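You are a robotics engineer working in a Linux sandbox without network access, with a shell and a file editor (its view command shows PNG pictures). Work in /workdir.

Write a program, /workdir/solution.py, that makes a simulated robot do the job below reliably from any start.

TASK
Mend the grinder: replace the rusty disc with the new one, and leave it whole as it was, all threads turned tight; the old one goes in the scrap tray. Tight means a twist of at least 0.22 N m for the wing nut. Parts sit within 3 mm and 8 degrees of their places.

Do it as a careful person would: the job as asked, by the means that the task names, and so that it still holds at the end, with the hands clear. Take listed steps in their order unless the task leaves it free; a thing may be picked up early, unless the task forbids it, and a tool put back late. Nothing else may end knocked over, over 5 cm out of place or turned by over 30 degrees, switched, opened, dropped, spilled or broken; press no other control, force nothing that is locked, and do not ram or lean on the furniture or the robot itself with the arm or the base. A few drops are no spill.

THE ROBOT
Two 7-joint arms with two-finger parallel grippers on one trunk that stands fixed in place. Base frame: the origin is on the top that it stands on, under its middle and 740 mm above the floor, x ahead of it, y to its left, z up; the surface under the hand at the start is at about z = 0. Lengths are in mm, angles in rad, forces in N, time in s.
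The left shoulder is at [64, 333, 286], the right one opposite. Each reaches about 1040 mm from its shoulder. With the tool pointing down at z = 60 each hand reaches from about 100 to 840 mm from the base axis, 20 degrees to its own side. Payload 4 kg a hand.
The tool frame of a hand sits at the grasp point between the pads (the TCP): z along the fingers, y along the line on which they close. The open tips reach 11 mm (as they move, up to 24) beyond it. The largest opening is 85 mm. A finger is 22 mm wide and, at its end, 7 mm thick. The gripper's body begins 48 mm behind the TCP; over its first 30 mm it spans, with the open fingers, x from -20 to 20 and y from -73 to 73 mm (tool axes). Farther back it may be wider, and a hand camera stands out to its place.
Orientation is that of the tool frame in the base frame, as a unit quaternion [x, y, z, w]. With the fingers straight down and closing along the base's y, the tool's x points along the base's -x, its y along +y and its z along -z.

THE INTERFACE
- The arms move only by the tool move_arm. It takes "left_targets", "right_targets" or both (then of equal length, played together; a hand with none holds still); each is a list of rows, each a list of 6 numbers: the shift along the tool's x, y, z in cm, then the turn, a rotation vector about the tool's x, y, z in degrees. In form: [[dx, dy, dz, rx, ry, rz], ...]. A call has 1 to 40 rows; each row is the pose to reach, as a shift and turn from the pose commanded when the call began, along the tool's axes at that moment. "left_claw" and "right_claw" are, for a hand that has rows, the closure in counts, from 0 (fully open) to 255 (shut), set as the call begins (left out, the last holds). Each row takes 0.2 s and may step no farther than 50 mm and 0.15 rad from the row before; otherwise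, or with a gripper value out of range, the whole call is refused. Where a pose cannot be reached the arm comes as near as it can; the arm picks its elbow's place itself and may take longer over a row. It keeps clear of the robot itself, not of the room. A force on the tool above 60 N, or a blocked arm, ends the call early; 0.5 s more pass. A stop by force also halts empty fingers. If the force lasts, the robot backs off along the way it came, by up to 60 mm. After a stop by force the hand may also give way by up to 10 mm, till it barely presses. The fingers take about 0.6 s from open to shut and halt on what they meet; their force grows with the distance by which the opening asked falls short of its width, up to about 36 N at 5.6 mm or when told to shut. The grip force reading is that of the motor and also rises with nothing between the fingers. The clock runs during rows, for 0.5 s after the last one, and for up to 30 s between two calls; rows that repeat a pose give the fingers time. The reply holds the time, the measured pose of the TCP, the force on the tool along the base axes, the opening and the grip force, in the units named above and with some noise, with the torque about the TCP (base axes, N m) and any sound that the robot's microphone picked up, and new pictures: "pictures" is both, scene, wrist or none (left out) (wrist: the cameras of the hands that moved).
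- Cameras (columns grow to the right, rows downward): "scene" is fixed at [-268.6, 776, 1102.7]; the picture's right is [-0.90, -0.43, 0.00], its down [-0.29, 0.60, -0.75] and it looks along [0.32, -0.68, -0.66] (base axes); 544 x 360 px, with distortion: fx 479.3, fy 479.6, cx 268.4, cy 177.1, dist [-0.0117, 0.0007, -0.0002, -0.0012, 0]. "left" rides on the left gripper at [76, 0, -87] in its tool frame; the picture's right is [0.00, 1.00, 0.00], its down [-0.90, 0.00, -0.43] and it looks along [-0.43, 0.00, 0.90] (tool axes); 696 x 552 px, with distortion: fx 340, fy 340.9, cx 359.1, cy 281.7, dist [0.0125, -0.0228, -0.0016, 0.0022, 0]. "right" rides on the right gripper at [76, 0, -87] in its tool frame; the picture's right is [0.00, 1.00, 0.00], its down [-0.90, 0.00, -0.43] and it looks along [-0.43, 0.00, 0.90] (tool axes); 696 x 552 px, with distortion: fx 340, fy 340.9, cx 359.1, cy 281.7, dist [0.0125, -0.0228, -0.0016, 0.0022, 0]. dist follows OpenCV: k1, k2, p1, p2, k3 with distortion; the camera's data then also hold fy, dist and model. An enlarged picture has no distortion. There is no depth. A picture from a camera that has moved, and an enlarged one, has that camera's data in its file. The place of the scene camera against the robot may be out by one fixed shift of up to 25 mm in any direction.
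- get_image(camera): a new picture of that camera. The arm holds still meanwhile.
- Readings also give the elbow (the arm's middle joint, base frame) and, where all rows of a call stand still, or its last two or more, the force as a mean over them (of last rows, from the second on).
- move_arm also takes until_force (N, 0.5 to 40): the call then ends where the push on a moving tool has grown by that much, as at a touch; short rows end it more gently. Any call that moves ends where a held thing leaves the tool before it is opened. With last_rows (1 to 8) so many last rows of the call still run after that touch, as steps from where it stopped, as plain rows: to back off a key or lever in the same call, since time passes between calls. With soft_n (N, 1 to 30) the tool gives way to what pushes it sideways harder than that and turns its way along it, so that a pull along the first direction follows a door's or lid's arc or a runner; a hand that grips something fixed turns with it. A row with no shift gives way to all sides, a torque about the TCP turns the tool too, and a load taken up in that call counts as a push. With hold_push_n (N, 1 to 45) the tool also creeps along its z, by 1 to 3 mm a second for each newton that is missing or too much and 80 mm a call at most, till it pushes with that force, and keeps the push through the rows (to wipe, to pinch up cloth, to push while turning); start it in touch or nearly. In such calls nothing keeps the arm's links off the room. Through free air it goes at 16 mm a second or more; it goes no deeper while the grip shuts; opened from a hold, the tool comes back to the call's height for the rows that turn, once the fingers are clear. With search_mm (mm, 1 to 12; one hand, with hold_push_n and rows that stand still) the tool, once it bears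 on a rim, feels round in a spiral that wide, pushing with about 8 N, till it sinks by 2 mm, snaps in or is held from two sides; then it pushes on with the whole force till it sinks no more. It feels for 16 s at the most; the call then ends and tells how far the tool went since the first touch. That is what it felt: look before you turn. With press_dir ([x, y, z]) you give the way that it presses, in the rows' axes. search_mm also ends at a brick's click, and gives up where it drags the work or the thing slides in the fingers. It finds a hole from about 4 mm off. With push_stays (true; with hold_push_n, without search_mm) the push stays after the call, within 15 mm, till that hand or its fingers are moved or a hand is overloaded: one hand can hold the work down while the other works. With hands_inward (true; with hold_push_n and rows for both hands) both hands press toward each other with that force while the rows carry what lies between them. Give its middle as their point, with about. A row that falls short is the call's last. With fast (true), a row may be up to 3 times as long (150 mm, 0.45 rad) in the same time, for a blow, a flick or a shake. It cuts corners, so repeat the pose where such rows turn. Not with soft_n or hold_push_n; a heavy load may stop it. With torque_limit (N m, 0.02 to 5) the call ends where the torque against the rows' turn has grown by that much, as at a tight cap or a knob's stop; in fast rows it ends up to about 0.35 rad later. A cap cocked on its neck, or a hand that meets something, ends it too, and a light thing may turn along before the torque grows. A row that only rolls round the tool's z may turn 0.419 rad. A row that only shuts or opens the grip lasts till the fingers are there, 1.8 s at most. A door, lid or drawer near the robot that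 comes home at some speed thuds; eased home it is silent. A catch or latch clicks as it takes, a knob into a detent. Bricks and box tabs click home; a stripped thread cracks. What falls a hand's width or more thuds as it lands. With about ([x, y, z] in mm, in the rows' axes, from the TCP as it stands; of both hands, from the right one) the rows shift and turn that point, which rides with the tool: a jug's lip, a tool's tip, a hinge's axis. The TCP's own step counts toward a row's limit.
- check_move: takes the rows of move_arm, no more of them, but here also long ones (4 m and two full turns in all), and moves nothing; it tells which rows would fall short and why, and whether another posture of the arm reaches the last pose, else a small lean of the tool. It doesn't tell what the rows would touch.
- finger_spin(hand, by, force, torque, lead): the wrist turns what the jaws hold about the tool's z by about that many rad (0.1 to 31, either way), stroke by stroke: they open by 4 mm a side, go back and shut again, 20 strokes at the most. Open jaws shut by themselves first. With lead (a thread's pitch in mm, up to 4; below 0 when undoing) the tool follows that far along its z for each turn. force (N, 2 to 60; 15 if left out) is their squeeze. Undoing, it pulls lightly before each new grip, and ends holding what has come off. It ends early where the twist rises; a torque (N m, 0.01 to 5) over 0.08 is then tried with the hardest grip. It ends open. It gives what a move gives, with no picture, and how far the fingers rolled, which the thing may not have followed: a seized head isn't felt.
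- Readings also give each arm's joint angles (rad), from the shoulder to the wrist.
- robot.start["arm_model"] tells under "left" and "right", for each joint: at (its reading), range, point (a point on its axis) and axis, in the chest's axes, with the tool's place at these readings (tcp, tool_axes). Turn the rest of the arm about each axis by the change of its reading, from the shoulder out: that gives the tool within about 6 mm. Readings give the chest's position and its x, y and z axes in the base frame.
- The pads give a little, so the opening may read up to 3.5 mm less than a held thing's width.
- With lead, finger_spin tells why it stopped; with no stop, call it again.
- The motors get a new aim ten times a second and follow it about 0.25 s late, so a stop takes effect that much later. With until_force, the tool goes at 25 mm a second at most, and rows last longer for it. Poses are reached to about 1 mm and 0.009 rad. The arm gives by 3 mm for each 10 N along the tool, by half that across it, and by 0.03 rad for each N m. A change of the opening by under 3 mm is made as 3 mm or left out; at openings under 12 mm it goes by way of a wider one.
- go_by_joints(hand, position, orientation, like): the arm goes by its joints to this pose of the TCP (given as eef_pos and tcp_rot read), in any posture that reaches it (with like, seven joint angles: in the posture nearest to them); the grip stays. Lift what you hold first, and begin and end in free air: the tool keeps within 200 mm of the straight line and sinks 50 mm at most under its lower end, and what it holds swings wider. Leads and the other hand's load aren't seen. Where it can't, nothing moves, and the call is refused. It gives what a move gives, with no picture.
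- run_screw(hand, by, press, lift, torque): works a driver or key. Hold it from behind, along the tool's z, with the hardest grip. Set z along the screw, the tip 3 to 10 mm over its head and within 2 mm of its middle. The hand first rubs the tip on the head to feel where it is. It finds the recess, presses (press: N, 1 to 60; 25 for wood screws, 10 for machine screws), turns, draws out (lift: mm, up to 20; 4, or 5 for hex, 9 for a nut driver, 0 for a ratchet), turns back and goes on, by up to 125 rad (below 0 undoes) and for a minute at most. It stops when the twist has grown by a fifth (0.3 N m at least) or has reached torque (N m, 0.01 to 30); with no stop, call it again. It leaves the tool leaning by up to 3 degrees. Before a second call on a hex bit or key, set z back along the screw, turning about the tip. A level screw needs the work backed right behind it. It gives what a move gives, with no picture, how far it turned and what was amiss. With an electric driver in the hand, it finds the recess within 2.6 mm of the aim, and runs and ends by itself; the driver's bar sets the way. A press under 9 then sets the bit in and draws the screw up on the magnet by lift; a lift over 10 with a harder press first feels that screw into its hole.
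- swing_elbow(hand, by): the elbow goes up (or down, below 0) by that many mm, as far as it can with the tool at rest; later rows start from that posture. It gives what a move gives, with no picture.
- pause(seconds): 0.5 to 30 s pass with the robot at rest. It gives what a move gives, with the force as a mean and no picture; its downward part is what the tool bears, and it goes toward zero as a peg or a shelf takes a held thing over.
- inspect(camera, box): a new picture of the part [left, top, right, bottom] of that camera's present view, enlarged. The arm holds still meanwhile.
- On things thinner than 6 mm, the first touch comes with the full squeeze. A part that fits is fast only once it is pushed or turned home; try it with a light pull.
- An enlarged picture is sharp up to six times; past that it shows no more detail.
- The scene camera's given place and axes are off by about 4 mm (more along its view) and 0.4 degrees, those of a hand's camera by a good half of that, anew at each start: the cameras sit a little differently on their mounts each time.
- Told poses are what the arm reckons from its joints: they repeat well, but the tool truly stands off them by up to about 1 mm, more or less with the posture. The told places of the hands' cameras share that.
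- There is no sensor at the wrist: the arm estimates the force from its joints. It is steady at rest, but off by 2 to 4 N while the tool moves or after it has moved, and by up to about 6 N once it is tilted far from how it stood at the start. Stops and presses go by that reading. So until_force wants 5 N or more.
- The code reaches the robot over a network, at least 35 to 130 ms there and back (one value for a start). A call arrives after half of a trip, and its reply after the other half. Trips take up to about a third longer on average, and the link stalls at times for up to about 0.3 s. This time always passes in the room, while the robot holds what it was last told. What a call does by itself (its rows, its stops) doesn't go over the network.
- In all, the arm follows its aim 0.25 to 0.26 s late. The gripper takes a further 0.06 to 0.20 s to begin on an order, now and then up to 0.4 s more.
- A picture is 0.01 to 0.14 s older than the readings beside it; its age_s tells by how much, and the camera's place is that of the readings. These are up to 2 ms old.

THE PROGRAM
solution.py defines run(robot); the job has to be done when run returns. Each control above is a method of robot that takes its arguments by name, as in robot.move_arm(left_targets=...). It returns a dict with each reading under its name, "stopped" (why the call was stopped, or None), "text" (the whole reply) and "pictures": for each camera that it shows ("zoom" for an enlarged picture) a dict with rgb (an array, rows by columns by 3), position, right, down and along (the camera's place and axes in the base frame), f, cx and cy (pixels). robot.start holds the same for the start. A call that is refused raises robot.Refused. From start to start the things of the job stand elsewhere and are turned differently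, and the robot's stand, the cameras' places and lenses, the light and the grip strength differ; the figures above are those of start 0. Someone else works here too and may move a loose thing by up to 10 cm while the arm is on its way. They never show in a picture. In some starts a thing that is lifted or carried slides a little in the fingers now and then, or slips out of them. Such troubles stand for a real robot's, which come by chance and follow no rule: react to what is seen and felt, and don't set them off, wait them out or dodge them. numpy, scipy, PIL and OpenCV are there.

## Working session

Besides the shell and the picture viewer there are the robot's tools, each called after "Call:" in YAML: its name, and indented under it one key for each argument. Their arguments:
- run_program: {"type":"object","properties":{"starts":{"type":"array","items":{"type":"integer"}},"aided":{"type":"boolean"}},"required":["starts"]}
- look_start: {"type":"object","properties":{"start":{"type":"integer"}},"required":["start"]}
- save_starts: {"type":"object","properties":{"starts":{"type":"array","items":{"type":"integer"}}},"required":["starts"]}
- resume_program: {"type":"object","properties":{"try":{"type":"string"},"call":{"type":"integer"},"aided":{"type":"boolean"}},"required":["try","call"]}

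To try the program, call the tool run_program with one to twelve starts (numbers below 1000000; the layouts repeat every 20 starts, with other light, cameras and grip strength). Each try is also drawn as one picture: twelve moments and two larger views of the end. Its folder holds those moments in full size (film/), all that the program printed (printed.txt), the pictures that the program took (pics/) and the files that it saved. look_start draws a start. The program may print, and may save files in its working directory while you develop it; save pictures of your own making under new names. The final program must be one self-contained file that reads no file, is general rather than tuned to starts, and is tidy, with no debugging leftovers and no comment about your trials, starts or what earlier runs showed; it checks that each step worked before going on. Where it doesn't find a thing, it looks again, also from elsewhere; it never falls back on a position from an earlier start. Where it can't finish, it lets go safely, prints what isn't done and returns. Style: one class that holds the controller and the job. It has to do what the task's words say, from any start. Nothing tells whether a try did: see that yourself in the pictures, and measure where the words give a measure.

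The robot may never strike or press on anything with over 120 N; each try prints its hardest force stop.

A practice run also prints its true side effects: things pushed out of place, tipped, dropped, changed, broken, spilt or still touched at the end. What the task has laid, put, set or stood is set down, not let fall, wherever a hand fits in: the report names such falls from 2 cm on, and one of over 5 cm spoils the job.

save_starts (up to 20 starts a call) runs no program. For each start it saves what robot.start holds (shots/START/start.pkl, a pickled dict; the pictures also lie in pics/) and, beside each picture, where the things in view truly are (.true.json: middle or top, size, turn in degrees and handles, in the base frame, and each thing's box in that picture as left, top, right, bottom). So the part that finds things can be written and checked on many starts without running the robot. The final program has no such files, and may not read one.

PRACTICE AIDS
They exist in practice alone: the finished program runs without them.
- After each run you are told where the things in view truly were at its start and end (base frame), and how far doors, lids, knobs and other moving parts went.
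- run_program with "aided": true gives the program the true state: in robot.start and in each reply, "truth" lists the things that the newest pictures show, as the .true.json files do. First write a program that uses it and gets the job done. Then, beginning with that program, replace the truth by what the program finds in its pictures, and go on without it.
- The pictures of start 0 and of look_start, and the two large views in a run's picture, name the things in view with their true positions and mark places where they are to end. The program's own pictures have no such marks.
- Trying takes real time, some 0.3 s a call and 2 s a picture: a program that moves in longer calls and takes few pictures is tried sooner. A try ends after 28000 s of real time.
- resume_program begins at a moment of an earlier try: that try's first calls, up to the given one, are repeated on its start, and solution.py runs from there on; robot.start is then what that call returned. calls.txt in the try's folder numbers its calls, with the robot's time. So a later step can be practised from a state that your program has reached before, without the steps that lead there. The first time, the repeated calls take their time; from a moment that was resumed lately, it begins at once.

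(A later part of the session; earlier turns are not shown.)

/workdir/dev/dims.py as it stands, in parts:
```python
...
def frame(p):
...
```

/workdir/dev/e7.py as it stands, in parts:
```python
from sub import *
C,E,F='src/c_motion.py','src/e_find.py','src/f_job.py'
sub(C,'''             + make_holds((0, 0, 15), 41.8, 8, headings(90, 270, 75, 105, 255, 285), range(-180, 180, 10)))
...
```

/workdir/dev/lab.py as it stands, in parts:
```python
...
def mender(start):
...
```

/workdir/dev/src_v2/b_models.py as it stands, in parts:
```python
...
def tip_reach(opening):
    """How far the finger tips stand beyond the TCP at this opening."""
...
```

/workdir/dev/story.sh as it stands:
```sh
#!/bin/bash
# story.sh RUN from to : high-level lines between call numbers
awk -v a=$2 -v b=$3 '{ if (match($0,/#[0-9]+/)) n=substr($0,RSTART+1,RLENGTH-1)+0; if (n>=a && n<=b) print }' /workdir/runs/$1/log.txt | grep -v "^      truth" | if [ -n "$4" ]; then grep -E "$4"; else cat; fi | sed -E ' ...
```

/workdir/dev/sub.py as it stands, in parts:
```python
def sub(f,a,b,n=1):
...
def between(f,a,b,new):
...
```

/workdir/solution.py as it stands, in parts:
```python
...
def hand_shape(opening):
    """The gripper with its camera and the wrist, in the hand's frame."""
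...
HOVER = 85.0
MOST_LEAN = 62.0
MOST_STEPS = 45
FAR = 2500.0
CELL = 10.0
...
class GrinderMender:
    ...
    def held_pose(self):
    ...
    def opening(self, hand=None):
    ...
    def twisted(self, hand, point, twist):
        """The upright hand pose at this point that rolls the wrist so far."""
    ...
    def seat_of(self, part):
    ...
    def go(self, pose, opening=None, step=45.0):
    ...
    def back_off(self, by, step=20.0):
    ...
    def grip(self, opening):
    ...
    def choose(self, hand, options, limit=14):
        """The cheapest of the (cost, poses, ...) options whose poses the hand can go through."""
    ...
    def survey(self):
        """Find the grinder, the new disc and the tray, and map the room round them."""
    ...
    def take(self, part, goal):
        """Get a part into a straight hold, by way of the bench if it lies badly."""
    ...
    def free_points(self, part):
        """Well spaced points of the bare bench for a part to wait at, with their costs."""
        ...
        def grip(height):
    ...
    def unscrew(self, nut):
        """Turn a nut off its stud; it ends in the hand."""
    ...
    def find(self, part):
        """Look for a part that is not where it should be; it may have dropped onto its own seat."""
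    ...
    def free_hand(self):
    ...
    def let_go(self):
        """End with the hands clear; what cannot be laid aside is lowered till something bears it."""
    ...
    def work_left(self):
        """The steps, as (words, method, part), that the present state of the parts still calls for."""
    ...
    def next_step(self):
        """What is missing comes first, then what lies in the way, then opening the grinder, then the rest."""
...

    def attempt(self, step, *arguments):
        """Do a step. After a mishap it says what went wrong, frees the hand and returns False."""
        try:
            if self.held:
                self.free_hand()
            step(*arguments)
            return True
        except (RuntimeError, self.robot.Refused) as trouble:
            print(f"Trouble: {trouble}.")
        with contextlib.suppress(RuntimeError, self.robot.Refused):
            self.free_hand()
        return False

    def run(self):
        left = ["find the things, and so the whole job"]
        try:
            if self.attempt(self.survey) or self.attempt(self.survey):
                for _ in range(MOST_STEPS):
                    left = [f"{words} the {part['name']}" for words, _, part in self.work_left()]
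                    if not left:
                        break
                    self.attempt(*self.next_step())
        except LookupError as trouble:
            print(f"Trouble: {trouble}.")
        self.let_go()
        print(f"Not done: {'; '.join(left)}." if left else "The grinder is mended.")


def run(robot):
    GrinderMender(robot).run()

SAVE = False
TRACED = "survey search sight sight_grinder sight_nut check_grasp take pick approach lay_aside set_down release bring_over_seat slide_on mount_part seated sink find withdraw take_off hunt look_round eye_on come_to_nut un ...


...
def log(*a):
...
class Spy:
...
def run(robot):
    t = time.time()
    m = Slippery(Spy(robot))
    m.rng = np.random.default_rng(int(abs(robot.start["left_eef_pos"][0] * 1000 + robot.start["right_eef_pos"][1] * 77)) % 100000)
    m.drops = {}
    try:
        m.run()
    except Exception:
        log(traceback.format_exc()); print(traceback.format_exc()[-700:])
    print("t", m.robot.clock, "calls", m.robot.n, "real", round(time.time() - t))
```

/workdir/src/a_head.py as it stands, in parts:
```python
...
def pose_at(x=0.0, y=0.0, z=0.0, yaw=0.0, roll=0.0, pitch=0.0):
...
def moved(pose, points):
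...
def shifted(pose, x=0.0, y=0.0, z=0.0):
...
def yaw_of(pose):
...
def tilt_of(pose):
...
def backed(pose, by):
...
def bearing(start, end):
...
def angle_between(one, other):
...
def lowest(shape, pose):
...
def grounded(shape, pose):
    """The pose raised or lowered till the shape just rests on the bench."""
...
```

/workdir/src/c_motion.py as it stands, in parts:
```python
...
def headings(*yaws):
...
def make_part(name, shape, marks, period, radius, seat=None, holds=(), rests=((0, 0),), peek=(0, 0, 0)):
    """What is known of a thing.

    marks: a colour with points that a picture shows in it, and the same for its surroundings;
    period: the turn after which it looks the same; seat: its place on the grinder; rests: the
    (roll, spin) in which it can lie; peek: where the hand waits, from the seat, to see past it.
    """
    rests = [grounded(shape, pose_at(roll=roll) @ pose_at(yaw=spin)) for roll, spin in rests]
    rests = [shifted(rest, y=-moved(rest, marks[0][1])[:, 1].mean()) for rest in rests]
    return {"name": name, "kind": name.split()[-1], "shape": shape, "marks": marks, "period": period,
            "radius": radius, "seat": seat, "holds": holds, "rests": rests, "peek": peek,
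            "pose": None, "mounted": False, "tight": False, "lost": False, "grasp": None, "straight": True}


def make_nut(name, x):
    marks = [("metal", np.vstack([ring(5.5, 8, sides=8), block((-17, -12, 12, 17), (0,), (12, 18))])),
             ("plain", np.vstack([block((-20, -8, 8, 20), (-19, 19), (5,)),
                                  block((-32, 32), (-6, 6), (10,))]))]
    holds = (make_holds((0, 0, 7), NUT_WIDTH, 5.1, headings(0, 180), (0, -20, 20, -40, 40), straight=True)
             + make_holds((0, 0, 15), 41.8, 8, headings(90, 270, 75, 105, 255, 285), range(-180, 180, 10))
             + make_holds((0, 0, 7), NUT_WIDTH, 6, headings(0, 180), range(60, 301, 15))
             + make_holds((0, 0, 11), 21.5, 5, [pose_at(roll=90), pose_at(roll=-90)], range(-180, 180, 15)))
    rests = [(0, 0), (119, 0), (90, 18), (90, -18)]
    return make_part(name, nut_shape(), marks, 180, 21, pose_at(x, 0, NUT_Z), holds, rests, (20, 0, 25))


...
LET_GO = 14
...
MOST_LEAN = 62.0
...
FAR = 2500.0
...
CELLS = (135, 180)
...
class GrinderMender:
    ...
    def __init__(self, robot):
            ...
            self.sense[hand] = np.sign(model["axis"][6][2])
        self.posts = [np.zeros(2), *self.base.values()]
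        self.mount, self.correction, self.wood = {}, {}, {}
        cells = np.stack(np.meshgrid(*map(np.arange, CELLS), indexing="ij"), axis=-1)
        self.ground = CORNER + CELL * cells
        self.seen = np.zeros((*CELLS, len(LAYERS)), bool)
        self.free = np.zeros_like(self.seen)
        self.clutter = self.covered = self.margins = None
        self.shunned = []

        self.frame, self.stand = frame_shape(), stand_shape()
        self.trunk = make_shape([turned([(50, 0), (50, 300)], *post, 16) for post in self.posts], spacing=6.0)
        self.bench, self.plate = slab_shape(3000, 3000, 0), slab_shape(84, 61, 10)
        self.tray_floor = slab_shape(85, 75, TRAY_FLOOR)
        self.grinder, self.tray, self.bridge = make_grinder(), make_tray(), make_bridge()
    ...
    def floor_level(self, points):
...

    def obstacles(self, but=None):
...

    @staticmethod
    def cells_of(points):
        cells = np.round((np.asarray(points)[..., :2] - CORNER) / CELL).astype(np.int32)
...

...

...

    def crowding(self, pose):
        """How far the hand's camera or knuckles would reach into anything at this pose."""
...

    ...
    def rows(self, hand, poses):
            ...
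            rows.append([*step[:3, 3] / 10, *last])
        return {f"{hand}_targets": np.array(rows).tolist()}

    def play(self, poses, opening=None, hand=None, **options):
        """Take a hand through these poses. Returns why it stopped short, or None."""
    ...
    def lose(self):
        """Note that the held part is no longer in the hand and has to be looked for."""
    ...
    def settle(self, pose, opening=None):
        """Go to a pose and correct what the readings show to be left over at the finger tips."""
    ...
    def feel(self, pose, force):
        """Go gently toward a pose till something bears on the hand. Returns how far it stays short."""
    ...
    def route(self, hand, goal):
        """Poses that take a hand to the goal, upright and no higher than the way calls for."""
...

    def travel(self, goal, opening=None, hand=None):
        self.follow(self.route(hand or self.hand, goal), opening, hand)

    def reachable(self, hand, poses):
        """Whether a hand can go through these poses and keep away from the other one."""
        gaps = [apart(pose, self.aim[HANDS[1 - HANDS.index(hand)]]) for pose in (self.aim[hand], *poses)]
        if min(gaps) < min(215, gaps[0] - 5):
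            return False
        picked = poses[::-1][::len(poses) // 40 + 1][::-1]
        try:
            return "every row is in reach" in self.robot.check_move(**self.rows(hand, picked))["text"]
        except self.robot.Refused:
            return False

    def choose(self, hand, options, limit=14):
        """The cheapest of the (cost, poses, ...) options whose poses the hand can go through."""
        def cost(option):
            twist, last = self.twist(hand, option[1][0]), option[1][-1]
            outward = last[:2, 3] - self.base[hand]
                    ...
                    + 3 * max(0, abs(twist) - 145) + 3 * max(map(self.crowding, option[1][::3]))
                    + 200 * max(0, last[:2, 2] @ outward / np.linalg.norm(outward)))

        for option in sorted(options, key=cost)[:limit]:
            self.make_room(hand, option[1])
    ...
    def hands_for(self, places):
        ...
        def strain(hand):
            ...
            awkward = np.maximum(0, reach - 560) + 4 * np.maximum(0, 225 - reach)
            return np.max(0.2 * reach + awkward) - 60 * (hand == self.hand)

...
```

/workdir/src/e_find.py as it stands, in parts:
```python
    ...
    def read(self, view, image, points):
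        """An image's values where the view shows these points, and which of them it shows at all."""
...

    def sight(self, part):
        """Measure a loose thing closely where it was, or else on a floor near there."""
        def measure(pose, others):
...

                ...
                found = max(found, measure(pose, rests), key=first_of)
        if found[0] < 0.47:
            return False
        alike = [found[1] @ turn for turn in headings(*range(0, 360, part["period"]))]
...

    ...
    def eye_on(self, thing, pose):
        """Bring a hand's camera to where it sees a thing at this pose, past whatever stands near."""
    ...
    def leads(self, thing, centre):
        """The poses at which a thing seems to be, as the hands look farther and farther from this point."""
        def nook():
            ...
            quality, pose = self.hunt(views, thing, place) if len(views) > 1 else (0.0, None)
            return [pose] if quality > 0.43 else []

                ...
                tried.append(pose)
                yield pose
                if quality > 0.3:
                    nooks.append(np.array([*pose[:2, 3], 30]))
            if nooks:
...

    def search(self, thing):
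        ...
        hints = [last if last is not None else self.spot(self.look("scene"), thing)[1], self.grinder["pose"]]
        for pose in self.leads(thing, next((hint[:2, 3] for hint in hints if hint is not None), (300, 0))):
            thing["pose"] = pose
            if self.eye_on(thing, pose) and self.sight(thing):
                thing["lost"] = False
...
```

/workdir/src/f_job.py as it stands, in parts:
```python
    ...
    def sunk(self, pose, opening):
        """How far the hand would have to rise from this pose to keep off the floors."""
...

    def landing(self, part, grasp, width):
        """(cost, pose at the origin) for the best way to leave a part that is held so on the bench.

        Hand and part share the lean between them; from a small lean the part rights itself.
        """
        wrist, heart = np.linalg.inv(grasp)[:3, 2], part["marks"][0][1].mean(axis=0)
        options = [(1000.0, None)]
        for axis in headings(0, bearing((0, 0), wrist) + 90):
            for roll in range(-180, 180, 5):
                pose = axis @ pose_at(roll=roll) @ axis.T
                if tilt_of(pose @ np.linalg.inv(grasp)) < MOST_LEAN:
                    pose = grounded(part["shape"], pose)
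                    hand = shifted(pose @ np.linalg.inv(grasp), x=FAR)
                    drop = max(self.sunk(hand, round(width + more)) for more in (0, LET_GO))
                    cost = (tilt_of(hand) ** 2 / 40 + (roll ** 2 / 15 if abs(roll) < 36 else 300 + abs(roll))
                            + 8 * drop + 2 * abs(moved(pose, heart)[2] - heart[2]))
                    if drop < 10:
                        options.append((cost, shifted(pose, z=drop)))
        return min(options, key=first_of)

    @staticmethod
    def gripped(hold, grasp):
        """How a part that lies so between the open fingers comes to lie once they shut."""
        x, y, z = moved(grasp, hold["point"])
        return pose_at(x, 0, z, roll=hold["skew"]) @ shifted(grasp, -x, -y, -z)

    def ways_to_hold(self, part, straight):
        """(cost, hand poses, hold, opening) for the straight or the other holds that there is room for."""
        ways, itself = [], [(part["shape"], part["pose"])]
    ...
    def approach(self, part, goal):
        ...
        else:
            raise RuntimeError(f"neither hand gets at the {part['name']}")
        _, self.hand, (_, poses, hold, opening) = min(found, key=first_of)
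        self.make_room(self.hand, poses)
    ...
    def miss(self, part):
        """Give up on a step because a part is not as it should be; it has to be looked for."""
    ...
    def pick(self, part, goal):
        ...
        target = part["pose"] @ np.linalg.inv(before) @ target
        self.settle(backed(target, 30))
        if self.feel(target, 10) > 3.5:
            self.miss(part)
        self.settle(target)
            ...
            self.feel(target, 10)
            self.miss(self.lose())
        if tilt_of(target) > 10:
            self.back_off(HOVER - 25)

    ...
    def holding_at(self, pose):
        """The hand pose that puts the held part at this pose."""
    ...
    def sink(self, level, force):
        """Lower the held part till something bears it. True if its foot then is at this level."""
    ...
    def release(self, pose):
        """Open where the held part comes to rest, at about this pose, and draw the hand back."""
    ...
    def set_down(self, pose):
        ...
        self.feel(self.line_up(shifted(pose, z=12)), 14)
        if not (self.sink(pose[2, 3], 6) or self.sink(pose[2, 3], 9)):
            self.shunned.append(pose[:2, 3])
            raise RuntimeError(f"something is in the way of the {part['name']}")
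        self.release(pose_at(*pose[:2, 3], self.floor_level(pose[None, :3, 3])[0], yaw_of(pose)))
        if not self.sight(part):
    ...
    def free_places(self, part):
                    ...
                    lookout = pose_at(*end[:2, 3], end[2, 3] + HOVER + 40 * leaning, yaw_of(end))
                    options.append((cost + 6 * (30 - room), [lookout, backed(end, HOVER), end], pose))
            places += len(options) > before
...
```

View /workdir/dev/t.png

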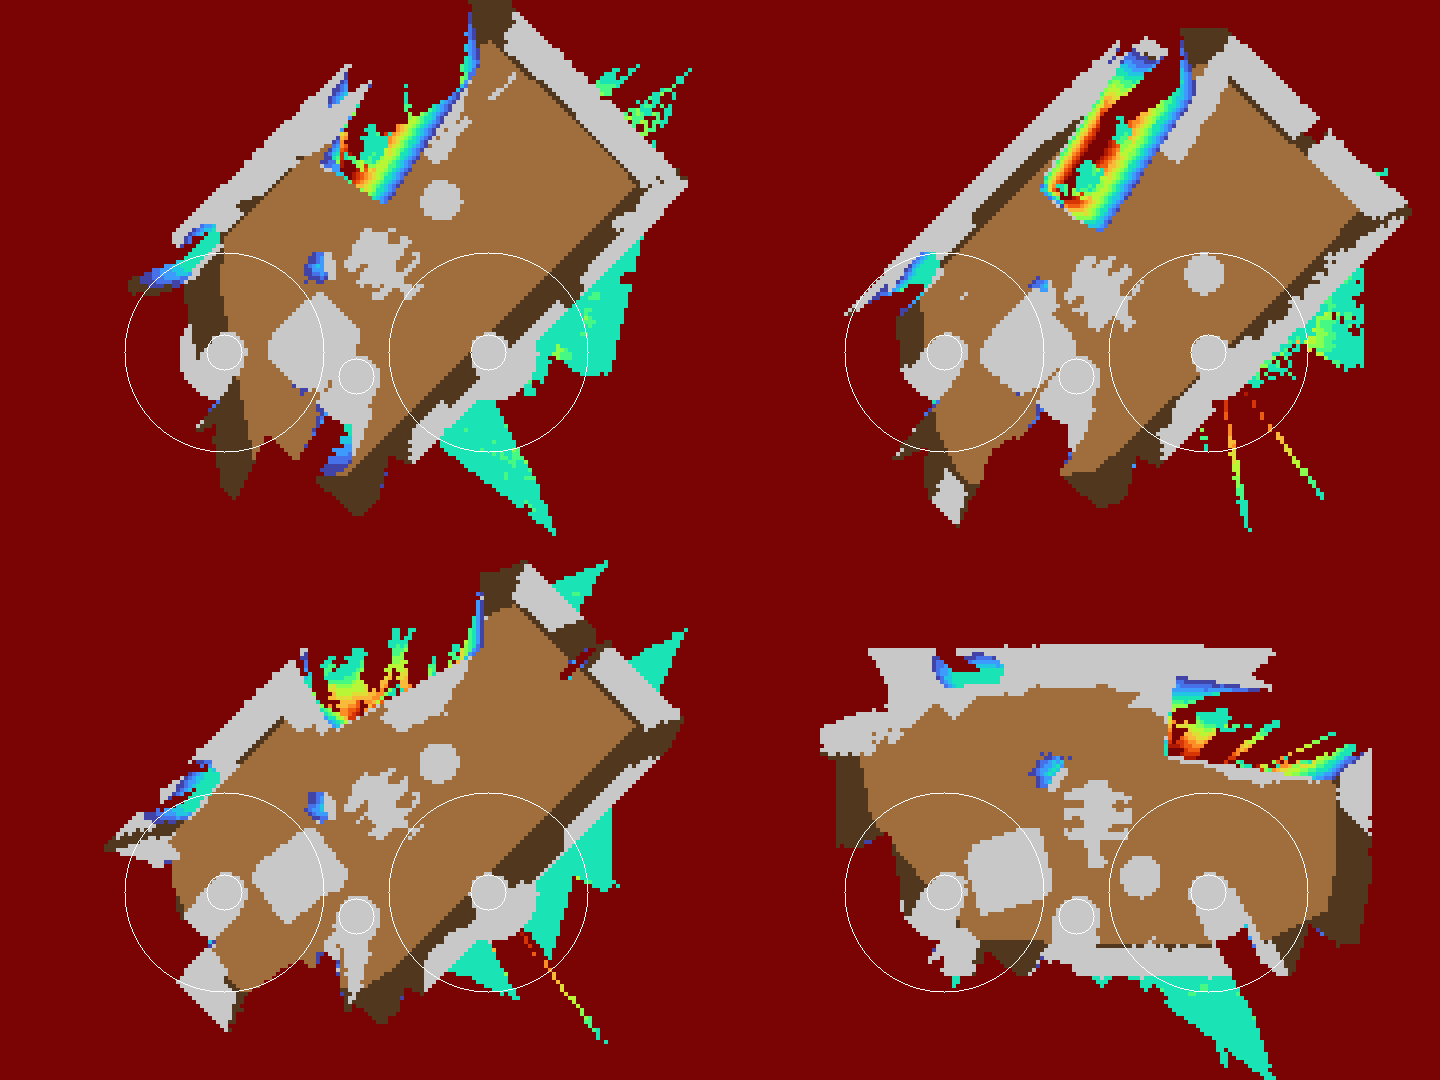

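```bash
cd /workdir && cp -r src dev/src_v3 && cat dev/sub.py && cat dev/build.sh && cat > /tmp/e1.py <<'E'
import sys; sys.path.insert(0,'/workdir/dev')
from sub import *
# --- parts
sub('c_motion','headings(90, 270, 75, 105, 255, 285), range(-180, 180, 10))','headings(90, 270), range(-180, 180, 10))')
sub('c_motion','rests = [(0, 0), (119, 0), (90, 18), (90, -18)]','rests = [(0, 0), (119, 0), (90, 18), (90, -18), (180, 0)]')
sub('c_motion','''(roll, spin) in which it can lie; peek: where the hand waits, from the seat, to see past it.''',
 '''(roll, spin) in which it can lie, first upright, then the one from which it is best stood up;
    peek: where the hand waits, from the seat, to see past it.''')
sub('c_motion','        self.shunned = []\n','        self.shunned, self.flops = [], []\n')
sub('c_motion','''    def crowding(self, pose):''','''    def wall_room(self, point):
        """How far a point is from the wall, which stands at the bench's edge on the funnel's side."""
        if self.grinder["pose"] is None:
            return FAR
        way = self.grinder["pose"][:2, 1]
        return np.percentile(self.ground[self.free[..., 0]] @ way, 99.5) - way @ point[:2]

    def flopped(self, pose):
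        """How often a hand has failed at about this pose."""
        return sum(np.linalg.norm(pose[:3, 3] - flop[:3, 3]) < 15
                   and min(angle_between(pose @ turn, flop) for turn in headings(0, 180)) < 18 for flop in self.flops)

    def crowding(self, pose):''')
between('c_motion','    def travel(self','    def reachable(self','''    def travel(self, goal, opening=None, hand=None):
        """Take the route to the goal; an arm that stands by the wall goes in stages, with its elbow up."""
        def elbow_room():
            return self.wall_room(self.state[f"{hand}_elbow"])

        hand = hand or self.hand
        poses, room = self.route(hand, goal), self.wall_room(self.base[hand])
        stage = 3 if room < 480 else len(poses)
        for first in range(0, len(poses), stage):
            before = elbow_room()
            stop = self.play(poses[first:first + stage], opening, hand)
            if elbow_room() < min(210, room):
                self.state = self.robot.swing_elbow(hand=hand, by=100)
            if stop or elbow_room() < min(115, before - 5):
                self.flops.append(goal)
                raise RuntimeError(f"the arm did not get through ({stop or 'too near the wall'})")

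''')
sub('c_motion','''                    + 200 * max(0, last[:2, 2] @ outward / np.linalg.norm(outward)))

        for option in sorted(options, key=cost)[:limit]:''','''                    + 200 * max(0, last[:2, 2] @ outward / np.linalg.norm(outward)) + 150 * flops(option))

        def flops(option):
            return max(map(self.flopped, (*option[1][:2], option[1][-1])))

        for option in sorted((option for option in options if flops(option) < 2), key=cost)[:limit]:''')
sub('c_motion','''            return np.max(0.2 * reach + awkward) - 60 * (hand == self.hand)''',
'''            cramped = np.clip(480 - self.wall_room(self.base[hand]), 0, 120)
            return np.max(0.2 * reach + awkward) + cramped - 60 * (hand == self.hand)''')
# --- landing
between('f_job','    def landing(self','    @staticmethod\n    def gripped','''    def landing(self, part, grasp, width):
        """(cost, pose at the origin) for the best way to leave a part that is held so on the bench.

        Hand and part share the lean between them; from a small lean the part rights itself.
        Failing that, it is laid so that the next hold can stand it up.
        """
        def off(pose, rest):
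            one, other = (np.r_[np.abs(frame[2, :2]), frame[2, 2]] for frame in (pose, rest))
            return np.degrees(np.arccos(np.clip(one @ other, -1, 1)))

        hand, heart = np.linalg.inv(grasp), part["marks"][0][1].mean(axis=0)
        options, best = [], (1000.0, None)
        for axis in headings(0, bearing((0, 0), hand[:3, 2]) + 90):
            for roll in range(-180, 180, 5):
                pose = axis @ pose_at(roll=roll) @ axis.T
                if tilt_of(pose @ hand) < MOST_LEAN:
                    unrest = roll ** 2 / 15 if abs(roll) < 36 else 350 + min(300, off(pose, part["rests"][1]) ** 2 / 5)
                    options.append((tilt_of(pose @ hand) ** 2 / 40 + unrest, pose))
        for cost, pose in sorted(options, key=first_of):
            if cost < best[0]:
                pose = grounded(part["shape"], pose)
                drop = max(self.sunk(shifted(pose @ hand, x=FAR), round(width + more)) for more in (0, LET_GO))
                cost += 8 * drop + 2 * abs(moved(pose, heart)[2] - heart[2])
                if drop < 10 and cost < best[0]:
                    best = cost, shifted(pose, z=drop)
        return best

''')
sub('f_job','''        else:
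            raise RuntimeError(f"neither hand gets at the {part['name']}")''','''        else:
            part["lost"] = not part["mounted"]
            raise RuntimeError(f"neither hand gets at the {part['name']}")''')
sub('f_job','''        self.settle(backed(target, 30))
        if self.feel(target, 10) > 3.5:''','''        self.settle(backed(target, 30))
        self.flops.append(target)
        if self.feel(target, 10) > 3.5:''')
sub('f_job','''            self.miss(self.lose())
        if tilt_of(target) > 10:''','''            self.miss(self.lose())
        self.flops.pop()
        if tilt_of(target) > 10:''')
sub('f_job','''        if not (self.sink(pose[2, 3], 6) or self.sink(pose[2, 3], 9)):
            self.shunned''','''        if not part["straight"]:
            self.feel(self.holding_at(shifted(pose, z=1)), 6)
        elif not (self.sink(pose[2, 3], 6) or self.sink(pose[2, 3], 9)):
            self.shunned''')
sub('f_job','''        self.release(pose_at(*pose[:2, 3], self.floor_level(pose[None, :3, 3])[0], yaw_of(pose)))''',
'''        rests = [pose_at(*pose[:2, 3], self.floor_level(pose[None, :3, 3])[0], yaw_of(pose)) @ turn @ rest @ turn
                 for rest in part["rests"][:2] for turn in headings(0, 180)]
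        self.release(min(rests, key=lambda rest: angle_between(rest, pose)))''')
sub('f_job','''                    options.append((cost + 6 * (30 - room), [lookout''','''                    outward = (point - self.base[self.hand]) / np.linalg.norm(point - self.base[self.hand])
                    unhandy = 150 * abs(pose[:2, 2] @ outward) * (tilt_of(rest) > 36)
                    options.append((cost + 6 * (30 - room) + unhandy, [lookout''')
# --- search
sub('e_find','''    def sight(self, part):
        """Measure a loose thing closely where it was, or else on a floor near there."""''','''    def sight(self, part, needed=0.47):
        """Measure a loose thing closely where it was, or else on a floor near there."""''')
sub('e_find','        if found[0] < 0.47:\n','        if found[0] < needed:\n')
sub('e_find','''"""The poses at which a thing seems to be, as the hands look farther and farther from this point."""''',
 '''"""(pose, support needed) for where a thing seems to be, as the hands look ever farther from this point."""''')
sub('e_find','return [pose] if quality > 0.43 else []','return [(pose, 0.47)] if quality > 0.43 else []')
sub('e_find','''                yield pose
                if quality > 0.3:
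                    nooks.append(np.array([*pose[:2, 3], 30]))''','''                yield pose, 0.47 if thing["seat"] is None else 0.7
                if quality > 0.3:
                    nooks.insert(len(tried) - 1, np.array([*pose[:2, 3], 30]))''')
sub('e_find','        for pose in self.leads(thing, next((hint[:2, 3] for hint in hints if hint is not None), (300, 0))):',
 '        centre = next((hint[:2, 3] for hint in hints if hint is not None), (300, 0))\n        for pose, needed in self.leads(thing, centre):')
sub('e_find','if self.eye_on(thing, pose) and self.sight(thing):','if self.eye_on(thing, pose) and self.sight(thing, needed):')
E
cd dev && python3 /tmp/e1.py; cd .. ; for f in runs/018_start*/log.txt runs/020*/log.txt; do awk '/^sight t/{n=$0; s=""; want=1; best=0; name=$4" "$5" "$6; next} want&&/support/{if($3>best)best=$3; next} want&&!/spot/{printf "%s%s ", substr(name,length(name)-3,3), best; want=0}' $f; done | tr ' ' '\n' | sed -E 's/^ ?//' | sort | tr '\n' ' ' | cut -c1-1800
```

```text
def sub(f,a,b,n=1):
    f='/workdir/'+f; s=open(f).read(); assert s.count(a)>=1,(f,a); assert n!=1 or s.count(a)==1,('many',f,a); open(f,'w').write(s.replace(a,b))
def between(f,a,b,new):
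    f='/workdir/'+f; s=open(f).read(); i=s.index(a); j=s.index(b,i+1); open(f,'w').write(s[:i]+new+s[j:])
#!/bin/bash
# build.sh [final]
cd /workdir
cat src/*.py > solution.py
if [ "$1" != final ]; then
cat >> solution.py <<X

SAVE = ${SAVE:-False}
TRACED = "survey search sight sight_grinder sight_nut check_grasp take pick approach lay_aside set_down release bring_over_seat slide_on mount_part seated sink find withdraw take_off hunt look_round eye_on come_to_nut unscrew start_nut fasten tighten scrap let_go remove_nut remove_bridge stand_up recover find_lost".split()
X
cat dev/trace.py >> solution.py
fi
python3 -c "import ast;ast.parse(open('solution.py').read())" && wc -l solution.py
                                                        0.88 0.91 0.91 0.92 0.93 0.93 0.93 ge ge ge ge ge ge ge isc0.65 isc0.86 isc0.90 isc0.91 isc0.93 isc0.94 isc0.95 nu0.74 nu0.84 nu0.87 nu0.87 nu0.87 nu0.87 nu0.88 nu0.88 nu0.88 nu0.88 nu0.88 nu0.89 nu0.89 nu0.89 nu0.89 nu0.89 nu0.90 nu0.90 nu0.90 nu0.90 nu0.90 nu0.90 nu0.91 nu0.91 nu0.91 nu0.91 nu0.91 nu0.92 nu0.92 nu0.92 nu0.92 nu0.92 nu0.92 nu0.92 nu0.93 nu0.93 nu0.93 nu0.93 nu0.93 nu0.93 nu0.94 nu0.94 nu0.94 nu0.94 nu0.94 nu0.94 nu0.94 nu0.94 nu0.94 nu0.94 nu0.95 nu0.95 nu0.95 nu0.95 nu0.95 nu0.96 ray0.60 Traceback (most recent call last):
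  File "/tmp/e1.py", line 4, in <module>
    sub('c_motion','headings(90, 270, 75, 105, 255, 285), range(-180, 180, 10))','headings(90, 270), range(-180, 180, 10))')
    ~~~^^^^^^^^^^^^^^^^^^^^^^^^^^^^^^^^^^^^^^^^^^^^^^^^^^^^^^^^^^^^^^^^^^^^^^^^^^^^^^^^^^^^^^^^^^^^^^^^^^^^^^^^^^^^^^^^^^^^^
  File "/workdir/dev/sub.py", line 2, in sub
    f='/workdir/'+f; s=open(f).read(); assert s.count(a)>=1,(f,a); assert n!=1 or s.count(a)==1,('many',f,a); open(f,'w').write(s.replace(a,b))
                       ~~~~^^^
FileNotFoundError: [Errno 2] No such file or directory: '/workdir/c_motion'
```

```bash
cd /workdir/dev && cat > sub.py <<'E'
def path(f): return '/workdir/'+(f if '.' in f else f'src/{f}.py')
def sub(f,a,b,n=1):
    f=path(f); s=open(f).read(); assert s.count(a)>=1,(f,a); assert n!=1 or s.count(a)==1,('many',f,a); open(f,'w').write(s.replace(a,b))
def between(f,a,b,new):
    f=path(f); s=open(f).read(); i=s.index(a); j=s.index(b,i+1); open(f,'w').write(s[:i]+new+s[j:])
E
python3 - <<'E'
s=open('/tmp/e1.py').read()
s=s.replace("nooks.insert(len(tried) - 1, np.array([*pose[:2, 3], 30]))","nooks.insert(0, np.array([*pose[:2, 3], 30]))\n                    yield from nook()")
open('/tmp/e1.py','w').write(s)
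E
python3 /tmp/e1.py && cat > standup_test.py <<'E'
from lab import *
m=mender(6); m.clutter=np.zeros(CELLS); m.hand='right'
for part in (m.nuts[0],m.bridge,m.new):
    for rest in part['rests'][1:]:
        part['pose']=pose_at(400,-200,0,30)@rest; part['mounted']=False
        t0=time.time(); ways=m.ways_to_hold(part,False); out=[]
        for w in sorted(ways,key=first_of)[:8:2]:
            hold=w[2]; g=m.gripped(hold,np.linalg.inv(w[1][1])@part['pose']); l=m.landing(part,g,hold['width'])[1]
            depth=moved(np.linalg.inv(w[1][1])@part['pose'],hold['point'])[2]+tip_reach(hold['width'])
            out.append(f"c{w[0]:.0f} w{hold['width']} d{depth:.1f} a{tilt_of(w[1][1]):.0f} "+(f"b{tilt_of(l@np.linalg.inv(g)):.0f} r{tilt_of(l):.0f} drop{lowest(part['shape'],l):.1f}" if l is not None else '-'))
        print(part['kind'],round(tilt_of(rest)),len(ways),f"{time.time()-t0:.1f}s",' | '.join(out))
    part['pose']=None
E
OMP_NUM_THREADS=1 python3 standup_test.py
```

```text
nut 119 22 0.5s c397 w41.8 d3.1 a39 b60 r20 drop0.0 | c399 w41.8 d4.3 a59 b45 r15 drop0.0 | c413 w41.8 d2.7 a29 b60 r30 drop0.0 | c583 w41.8 d4.2 a1 b0 r120 drop0.0
nut 90 13 0.2s c534 w21.5 d4.0 a57 b55 r35 drop9.9 | c638 w21.5 d5.0 a18 b15 r105 drop3.4 | c643 w21.5 d5.0 a3 b20 r110 drop3.1 | c670 w21.5 d5.0 a33 b20 r110 drop3.1
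nut 90 14 0.2s c638 w21.5 d5.0 a18 b15 r105 drop3.4 | c643 w21.5 d5.0 a3 b20 r110 drop3.1 | c670 w21.5 d5.0 a33 b20 r110 drop3.1 | c678 w21.5 d5.0 a12 b36 r110 drop8.5
nut 180 35 0.5s c653 w41.8 d4.3 a30 b25 r125 drop2.9 | c653 w41.8 d4.3 a30 b25 r125 drop2.9 | c655 w41.8 d4.5 a40 b15 r125 drop2.1 | c655 w41.8 d4.5 a40 b15 r125 drop2.1
bridge 90 31 0.5s c294 w32 d9.6 a40 b40 r10 drop0.0 | c297 w32 d9.5 a30 b45 r15 drop0.0 | c300 w32 d9.6 a50 b30 r10 drop0.0 | c307 w32 d9.8 a20 b55 r15 drop0.0
bridge 118 25 0.4s c400 w32 d4.8 a48 b55 r15 drop0.0 | c404 w32 d5.7 a58 b45 r15 drop0.0 | c406 w32 d3.9 a38 b60 r20 drop0.0 | c425 w32 d3.2 a28 b60 r30 drop0.0
bridge 153 19 0.3s c643 w32 d4.5 a33 b25 r95 drop0.0 | c650 w32 d5.3 a43 b20 r90 drop0.0 | c669 w32 d5.9 a53 b10 r90 drop0.0 | c902 w24 d6.0 a27 b60 r120 drop5.2
disc 180 20 0.3s c467 w8.5 d7.0 a54 b60 r30 drop0.0 | c467 w8.5 d7.0 a54 b60 r30 drop0.0 | c467 w8.5 d7.0 a54 b60 r30 drop0.0 | c467 w8.5 d7.0 a54 b60 r30 drop0.0
```

```bash
cd /workdir/dev && python3 - <<'E'
from sub import *
sub('f_job','off(pose, part["rests"][1]) ** 2 / 5)','off(pose, part["rests"][1]) ** 2 / 2)')
sub('f_job','if drop < 10 and cost','if drop < 7 and cost')
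between('f_job','    def attempt(self','def run(robot)','''    def attempt(self, step, *arguments):
        """Do a step. After a mishap it says what went wrong, frees the hand and returns False."""
        try:
            if self.held:
                self.free_hand()
            step(*arguments)
            return True
        except (RuntimeError, self.robot.Refused) as trouble:
            print(f"Trouble: {trouble}.")
            self.troubles.append(str(trouble))
        with contextlib.suppress(RuntimeError, self.robot.Refused):
            self.free_hand()
        return False

    def hopeless(self):
        """Whether the last mishaps were all the same one."""
        return self.troubles[-PATIENCE:] == self.troubles[-1:] * PATIENCE != []

    def run(self):
        left = ["find the things, and so the whole job"]
        try:
            if self.attempt(self.survey) or self.attempt(self.survey):
                for _ in range(MOST_STEPS):
                    left = [f"{words} the {part['name']}" for words, _, part in self.work_left()]
                    if not left or self.hopeless():
                        break
                    self.attempt(*self.next_step())
        except LookupError as trouble:
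            print(f"Trouble: {trouble}.")
        self.let_go()
        print(f"Not done: {'; '.join(left)}." if left else "The grinder is mended.")


''')
sub('c_motion','MOST_STEPS = 45\n','MOST_STEPS = 60\nPATIENCE = 8\n')
sub('c_motion','self.shunned, self.flops = [], []','self.shunned, self.flops, self.troubles = [], [], []')
E
OMP_NUM_THREADS=1 python3 standup_test.py | cut -c1-150
cat > standup.py <<'E'


# ---- experiment: tip parts over and stand them up again
class Tipper(Traced):
    def tip(self, part, lean, height):
        pts = [p for _, (c, p) in zip(range(14), self.free_points(part))]
        self.rng.shuffle(pts)
        opts = []
        for k, p in enumerate(pts):
            for twist in self.rng.permutation(np.arange(-120, 121, 30)):
                end = self.twisted(self.hand, (*p, 0), twist) @ (pose_at(roll=lean) if part["kind"] != "disc" else pose_at(pitch=lean))
                end = shifted(end, z=height - lowest(part["shape"], end @ part["grasp"]))
                if self.room(hand_shape(55), [end, backed(end, HOVER)]) > 20 and self.room(part["shape"], [end @ part["grasp"]]) > 25 and self.sunk(end, 55) == 0:
                    opts.append((k * 30.0, [backed(end, HOVER), end]))
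            if len(opts) > 12: break
        _, (hover, end) = self.choose(self.hand, opts, 30)
        self.travel(hover); self.go(end)
        self.lose(); self.grip(self.opening() + 20); self.back_off(70)
    def tr(self, part):
        key = {"nut": "nut", "bridge": "bridge", "disc": "new"}[part["kind"]]
        c = [t for t in self.robot.truth if key in t["name"] and "centre" in t]
        t = min(c, key=lambda t: np.linalg.norm(np.array(t["centre"][:2]) - part["pose"][:2, 3])) if c else None
        return t and round(t["tilt"])
    def release(self, pose):
        self.story.append(f"r{tilt_of(self.held_pose()):.0f}")
        super().release(pose)
    def approach(self, part, goal):
        r = super().approach(part, goal)
        self.story.append(f"[{tilt_of(part['pose']):.0f}]{self.hand[0]}w{r[1]['width']:.0f}a{tilt_of(r[0]):.0f}")
        return r
    def again(self, part):
        self.story = []
        t0 = self.robot.clock
        for _ in range(8):
            try:
                if self.held: self.free_hand()
                if part["lost"]: self.find(part)
                self.take(part, self.seat_of(part))
                break
            except RuntimeError as e:
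                self.story.append("!" + " ".join(str(e).split()[-4:]))
                with contextlib.suppress(RuntimeError): self.free_hand()
        print(part["kind"], " ".join(self.story), f"{self.robot.clock - t0:.0f}s #{self.robot.n}")
        return self.held is part and part["straight"]

def run(robot):
    t = time.time()
    m = Tipper(Spy(robot)); m.story = []
    m.rng = np.random.default_rng(int(abs(robot.start["left_eef_pos"][0] * 1000 + robot.start["right_eef_pos"][1] * 77)) % 100000)
    try:
        m.survey()
        m.unscrew(m.nuts[0])
        for _ in range(6):
            m.tip(m.nuts[0], m.rng.choice([-1, 1]) * m.rng.uniform(40, 58), m.rng.uniform(35, 60))
            if not m.again(m.nuts[0]): break
        m.free_hand()
        m.attempt(m.take_off, m.nuts[1])
        m.take(m.bridge, m.seat_of(m.bridge))
        for _ in range(2):
            m.tip(m.bridge, m.rng.choice([-1, 1]) * m.rng.uniform(50, 58), m.rng.uniform(35, 60))
            if not m.again(m.bridge): break
        m.free_hand()
        m.take(m.new, m.seat_of(m.new))
        for _ in range(2):
            m.tip(m.new, 58, 70)
            if not m.again(m.new): break
        m.free_hand()
    except Exception:
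        log(traceback.format_exc()); print(traceback.format_exc()[-400:])
    print("t", m.robot.clock, "calls", m.robot.n, "real", round(time.time() - t))
E
cd .. && dev/build.sh && cat dev/standup.py >> solution.py
```

```text
nut 119 22 0.4s c397 w41.8 d3.1 a39 b60 r20 drop0.0 | c399 w41.8 d4.3 a59 b45 r15 drop0.0 | c413 w41.8 d2.7 a29 b60 r30 drop0.0 | c583 w41.8 d4.2 a1 b
nut 90 13 0.2s c663 w21.5 d5.0 a18 b20 r110 drop5.7 | c701 w21.5 d5.0 a3 b25 r115 drop4.4 | c728 w21.5 d5.0 a33 b25 r115 drop4.4 | c738 w21.5 d5.0 a12
nut 90 14 0.2s c663 w21.5 d5.0 a18 b20 r110 drop5.7 | c701 w21.5 d5.0 a3 b25 r115 drop4.4 | c728 w21.5 d5.0 a33 b25 r115 drop4.4 | c738 w21.5 d5.0 a12
nut 180 35 0.5s c662 w41.8 d4.3 a30 b30 r120 drop3.8 | c662 w41.8 d4.3 a30 b30 r120 drop3.8 | c663 w41.8 d4.5 a40 b20 r120 drop3.2 | c663 w41.8 d4.5 a
bridge 90 31 0.4s c294 w32 d9.6 a40 b40 r10 drop0.0 | c297 w32 d9.5 a30 b45 r15 drop0.0 | c300 w32 d9.6 a50 b30 r10 drop0.0 | c307 w32 d9.8 a20 b55 r1
bridge 118 25 0.3s c400 w32 d4.8 a48 b55 r15 drop0.0 | c404 w32 d5.7 a58 b45 r15 drop0.0 | c406 w32 d3.9 a38 b60 r20 drop0.0 | c425 w32 d3.2 a28 b60 r
bridge 153 19 0.3s c645 w32 d4.5 a33 b30 r90 drop0.0 | c650 w32 d5.3 a43 b20 r90 drop0.0 | c669 w32 d5.9 a53 b10 r90 drop0.0 | c923 w24 d6.0 a27 b0 r1
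disc 180 20 0.3s c467 w8.5 d7.0 a54 b60 r30 drop0.0 | c467 w8.5 d7.0 a54 b60 r30 drop0.0 | c467 w8.5 d7.0 a54 b60 r30 drop0.0 | c467 w8.5 d7.0 a54 b60
2030 solution.py
```

Call:
run_program:
  starts: [86,80,83,89]
  aided: true

```text
start 86: the program ran to its end; ended at 2489 s after 1732 calls; force stops 0; side effects: none; picture: runs/021_start86/film.png
truly, at the start (base frame, mm): new disc middle [442.0, -208.0, 14.0], turned 7.0 degrees; pressure bridge middle [290.0, -64.0, 153.0], turned -45.0 degrees; wing nut middle [239.0, -13.0, 152.0], turned -45.0 degrees; wing nut middle [341.0, -115.0, 152.0], turned -45.0 degrees; rusty disc middle [290.0, -64.0, 114.0], turned -45.0 degrees; scrap tray top [102.0, 104.0, 4.0], turned -47.0 degrees; leaflet middle [661.0, -106.0, 133.0], turned -33.0 degrees; scrubbing brush middle [323.0, 398.0, 42.0], turned -39.0 degrees
truly, at the end (base frame, mm): new disc middle [420.0, -180.0, 14.0], turned -98.0 degrees; pressure bridge middle [382.0, -399.0, 23.0], turned 33.0 degrees; wing nut middle [382.0, 80.0, 11.0], turned -165.0 degrees; wing nut middle [300.0, -230.0, 7.0], turned 5.0 degrees; rusty disc middle [290.0, -64.0, 114.0], turned -45.0 degrees; scrap tray top [102.0, 104.0, 4.0], turned -47.0 degrees; leaflet middle [670.0, -88.0, 133.0], turned -30.0 degrees; scrap tray middle [102.0, 104.0, 20.0], turned -47.0 degrees
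nut [0]rw16a0 50s #108
nut [119]rw42a39 r30 [0]rw16a0 89s #168
nut [119]rw42a49 r20 [0]rw16a0 88s #229
nut [90]rw22a3 r115 [90]rw22a3 r115 [90]rw22a3 r115 [90]rw22a3 r110 !does not stand up [90]rw22a3 r110 [119]rw42a39 [119]rw42a39 r20 [0]rw16a0 289s #442
nut [0]rw16a0 47s #476
nut [119]rw42a1 r120 [119]rw42a1 r120 [119]rw42a1 r120 [119]rw42a1 r120 !does not stand up [119]rw42a1 r120 [119]rw42a1 r120 [119]rw42a1 r120 [119]rw42a1 r120 !does not stand up [119]rw42a1 r120 [119]rw42a1 r120 [119]rw42a1 r120 [119]rw42a1 r120 !does not stand up [119]rw42a1 r120 [119]rw42a1 r120 [119]rw42a1 r120 [119]rw42a1 r120 !does not stand up [119]rw42a1 r120 [119]rw42a1 r120 [119]rw42a1 r120 [119]rw42a1 r120 !does not stand up [119]rw42a1 r120 [119]rw42a1 r120 [119]rw42a1 r120 [119]rw42a1 r120 !does not stand up [119]rw42a1 r120 [119]rw42a1 r120 [119]rw42a1 r120 [119]rw42a1 r120 !does not stand up [119]rw42a1 r120 [119]rw42a1 r120 [119]rw42a1 r120 [119]rw42a1 r120 !does not stand up 1182s #1416
bridge [0]rw8a0 44s #1543
bridge [90]rw32a30 r15 [0]rw8a0 89s #1612
disc [0]rw30a0 35s #1680
disc [0]rw30a0 34s #1719
t 2488.8 calls 1732 real 3224

start 80: the program ran to its end; ended at 1063 s after 761 calls; force stops 0; side effects: none; picture: runs/021_start80/film.png
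truly, at the start (base frame, mm): new disc middle [250.0, 1.0, 14.0], turned 76.0 degrees; pressure bridge middle [276.0, -290.0, 153.0], turned 135.0 degrees; wing nut middle [327.0, -341.0, 152.0], turned 135.0 degrees; wing nut middle [225.0, -239.0, 152.0], turned 135.0 degrees; rusty disc middle [276.0, -290.0, 114.0], turned 135.0 degrees; scrap tray top [470.0, -458.0, 4.0], turned 121.0 degrees; scrap tray middle [470.0, -458.0, 20.0], turned 121.0 degrees
truly, at the end (base frame, mm): new disc middle [239.0, -119.0, 14.0], turned 36.0 degrees; pressure bridge middle [459.0, -60.0, 23.0], turned 135.0 degrees; wing nut middle [441.0, -239.0, 11.0], turned 170.0 degrees; wing nut middle [398.0, -244.0, 7.0], turned 141.0 degrees; rusty disc middle [276.0, -290.0, 114.0], turned 135.0 degrees; scrap tray top [470.0, -458.0, 4.0], turned 121.0 degrees; scrap tray middle [470.0, -458.0, 20.0], turned 121.0 degrees; leaflet middle [-189.0, -166.0, 133.0], turned 149.0 degrees
nut [0]lw16a0 [0]lw16a0 48s #115
nut !the first wing nut !(too near the wall) !(too near the wall) !(too near the wall) !(too near the wall) !the first wing nut !(too near the wall) !the first wing nut 303s #441
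bridge [90]lw32a40 r0 [0]lw8a0 94s #627
bridge [0]lw8a0 40s #659
disc [0]lw30a0 34s #715
disc [0]lw30a0 33s #748
t 1063.3 calls 761 real 1289

start 83: the program ran to its end; ended at 1646 s after 1032 calls; force stops 0; side effects: mill plate is still touched; picture: runs/021_start83/film.png
truly, at the start (base frame, mm): new disc middle [180.0, 195.0, 14.0], turned 142.0 degrees; pressure bridge middle [361.0, 276.0, 153.0], turned -135.0 degrees; wing nut middle [412.0, 327.0, 152.0], turned -135.0 degrees; wing nut middle [310.0, 225.0, 152.0], turned -135.0 degrees; rusty disc middle [361.0, 276.0, 114.0], turned -135.0 degrees; scrap tray top [531.0, 448.0, 4.0], turned -114.0 degrees; leaflet middle [237.0, -75.0, 133.0], turned -143.0 degrees; scrap tray middle [531.0, 448.0, 20.0], turned -114.0 degrees
truly, at the end (base frame, mm): new disc middle [402.0, 85.0, 210.0], turned -146.0 degrees; pressure bridge middle [320.0, 620.0, 23.0], turned 48.0 degrees; wing nut middle [320.0, 441.0, 11.0], turned -115.0 degrees; wing nut middle [585.0, 252.0, 7.0], turned -18.0 degrees; rusty disc middle [361.0, 276.0, 114.0], turned -135.0 degrees; scrap tray top [531.0, 448.0, 4.0], turned -114.0 degrees; leaflet middle [296.0, -151.0, 133.0], turned -163.0 degrees
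nut [119]lw42a29 r30 [0]lw16a0 98s #153
nut [119]lw42a49 r20 [0]lw16a0 86s #216
nut [90]lw22a18 r115 !the first wing nut !the first wing nut !the first wing nut !the first wing nut !the first wing nut !the first wing nut !the first wing nut !the first wing nut 309s #364
bridge [90]lw11a30 r30 [90]lw32a20 [90]lw32a20 r20 [0]lw8a0 137s #546
bridge [0]lw8a0 41s #580
disc !at the new disc !at the new disc [173]lw8a57 [172]rw8a60 !for the new disc !for the new disc !well in the fingers !well in the fingers !well in the fingers !well in the fingers 427s #1031
r(GrinderMender, name)(self, *a, **k)
  File "solution.py", line 1610, in lay_aside
    option = self.choose(self.hand, self.free_places(part), limit=30)
                                    ~~~~~~~~~~~~~~~~^^^^^^
  File "solution.py", line 1583, in free_places
    raise RuntimeError(f"the {part['name']} does not lie well in the fingers")
RuntimeError: the new disc does not lie well in the fingers

t 1645.2 calls 1032 real 2134

start 89: the program ran to its end; ended at 1180 s after 631 calls; force stops 0; side effects: mill bridge is still touched; picture: runs/021_start89/film.png
truly, at the start (base frame, mm): new disc middle [249.0, -244.0, 14.0], turned -38.0 degrees; pressure bridge middle [260.0, -50.0, 153.0], turned -90.0 degrees; wing nut middle [260.0, 22.0, 152.0], turned -90.0 degrees; wing nut middle [260.0, -122.0, 152.0], turned -90.0 degrees; rusty disc middle [260.0, -50.0, 114.0], turned -90.0 degrees; scrap tray top [240.0, 183.0, 4.0], turned -124.0 degrees; leaflet middle [448.0, -429.0, 133.0], turned -87.0 degrees; scrubbing brush middle [610.0, 254.0, 42.0], turned -84.0 degrees; scrap tray middle [240.0, 183.0, 20.0], turned -124.0 degrees
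truly, at the end (base frame, mm): new disc middle [249.0, -244.0, 14.0], turned -38.0 degrees; pressure bridge middle [440.0, -2.0, 35.0], turned 93.0 degrees; wing nut middle [449.0, -64.0, 11.0], turned 40.0 degrees; wing nut middle [354.0, -18.0, 7.0], turned 97.0 degrees; rusty disc middle [260.0, -50.0, 114.0], turned -90.0 degrees; scrap tray top [240.0, 183.0, 4.0], turned -124.0 degrees; scrap tray middle [240.0, 183.0, 20.0], turned -124.0 degrees; scrubbing brush middle [611.0, 254.0, 42.0], turned -83.0 degrees; leaflet middle [448.0, -429.0, 133.0], turned -87.0 degrees
nut [0]lw16a0 51s #112
nut [0]lw16a0 45s #144
nut [90]lw22a18 [90]lw22a18 r110 [119]lw42a29 [119]lw42a9 r120 [119]lw42a39 r20 [0]lw16a0 169s #262
nut [119]lw42a49 !out of the fingers [90]lw22a18 !out of the fingers !the first wing nut !the first wing nut !the first wing nut !the first wing nut !the first wing nut !the first wing nut 341s #452
Trouble: the second wing nut slipped out of the fingers.
bridge [90]lw32a40 r10 [0]lw8a0 78s #583
bridge [0]lw8a0 47s #619
nder, name)(self, *a, **k)
  File "solution.py", line 1619, in lay_aside
    return self.set_down(pose)
           ~~~~~~~~~~~~~^^^^^^
  File "solution.py", line 2003, in method
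    r = getattr(GrinderMender, name)(self, *a, **k)
  File "solution.py", line 1550, in set_down
    raise RuntimeError(f"something is in the way of the {part['name']}")
RuntimeError: something is in the way of the bridge

t 1179.5 calls 631 real 1508
```

```bash
cd /workdir && dev/story.sh 021_start86 520 600 "check |hold \(|^set_down|^approach" 260 | sed -E 's/(right|left) hand would fall short: //; s/_targets//; s/row [0-9, ]+\(/(/; s/ \(1 is at the shoulder\)//; s/; it does with.*//' | cut -c1-170 | head -40; grep -c leant runs/021*/log.txt
```

```text
approach t864.1 #521 nut (340.4 -114.5 141.0 | r0.0 p0.0 y-44.9)
 hold (298.1 -225.6 22.8 | r0.0 p-1.0 y95.3) 41.8 False
set_down t888.2 #541 (300.0 -240.0 12.5 | r120.0 p-0.7 y-174.0)
approach t898.7 #550 nut (340.4 -114.5 141.0 | r0.0 p0.0 y-44.9)
 hold (298.1 -227.2 22.8 | r0.0 p-0.9 y95.4) 41.8 False
set_down t921.9 #568 (300.0 -240.0 12.9 | r120.0 p0.6 y-144.4)
approach t932.3 #577 nut (340.4 -114.5 141.0 | r0.0 p0.0 y-44.9)
 hold (291.3 -228.5 22.8 | r-0.0 p-0.8 y125.0) 41.8 False
set_down t956.5 #596 (300.0 -240.0 12.5 | r120.0 p0.3 y-174.3)
runs/021_start80/log.txt:0
runs/021_start83/log.txt:4
runs/021_start86/log.txt:0
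runs/021_start89/log.txt:0
```

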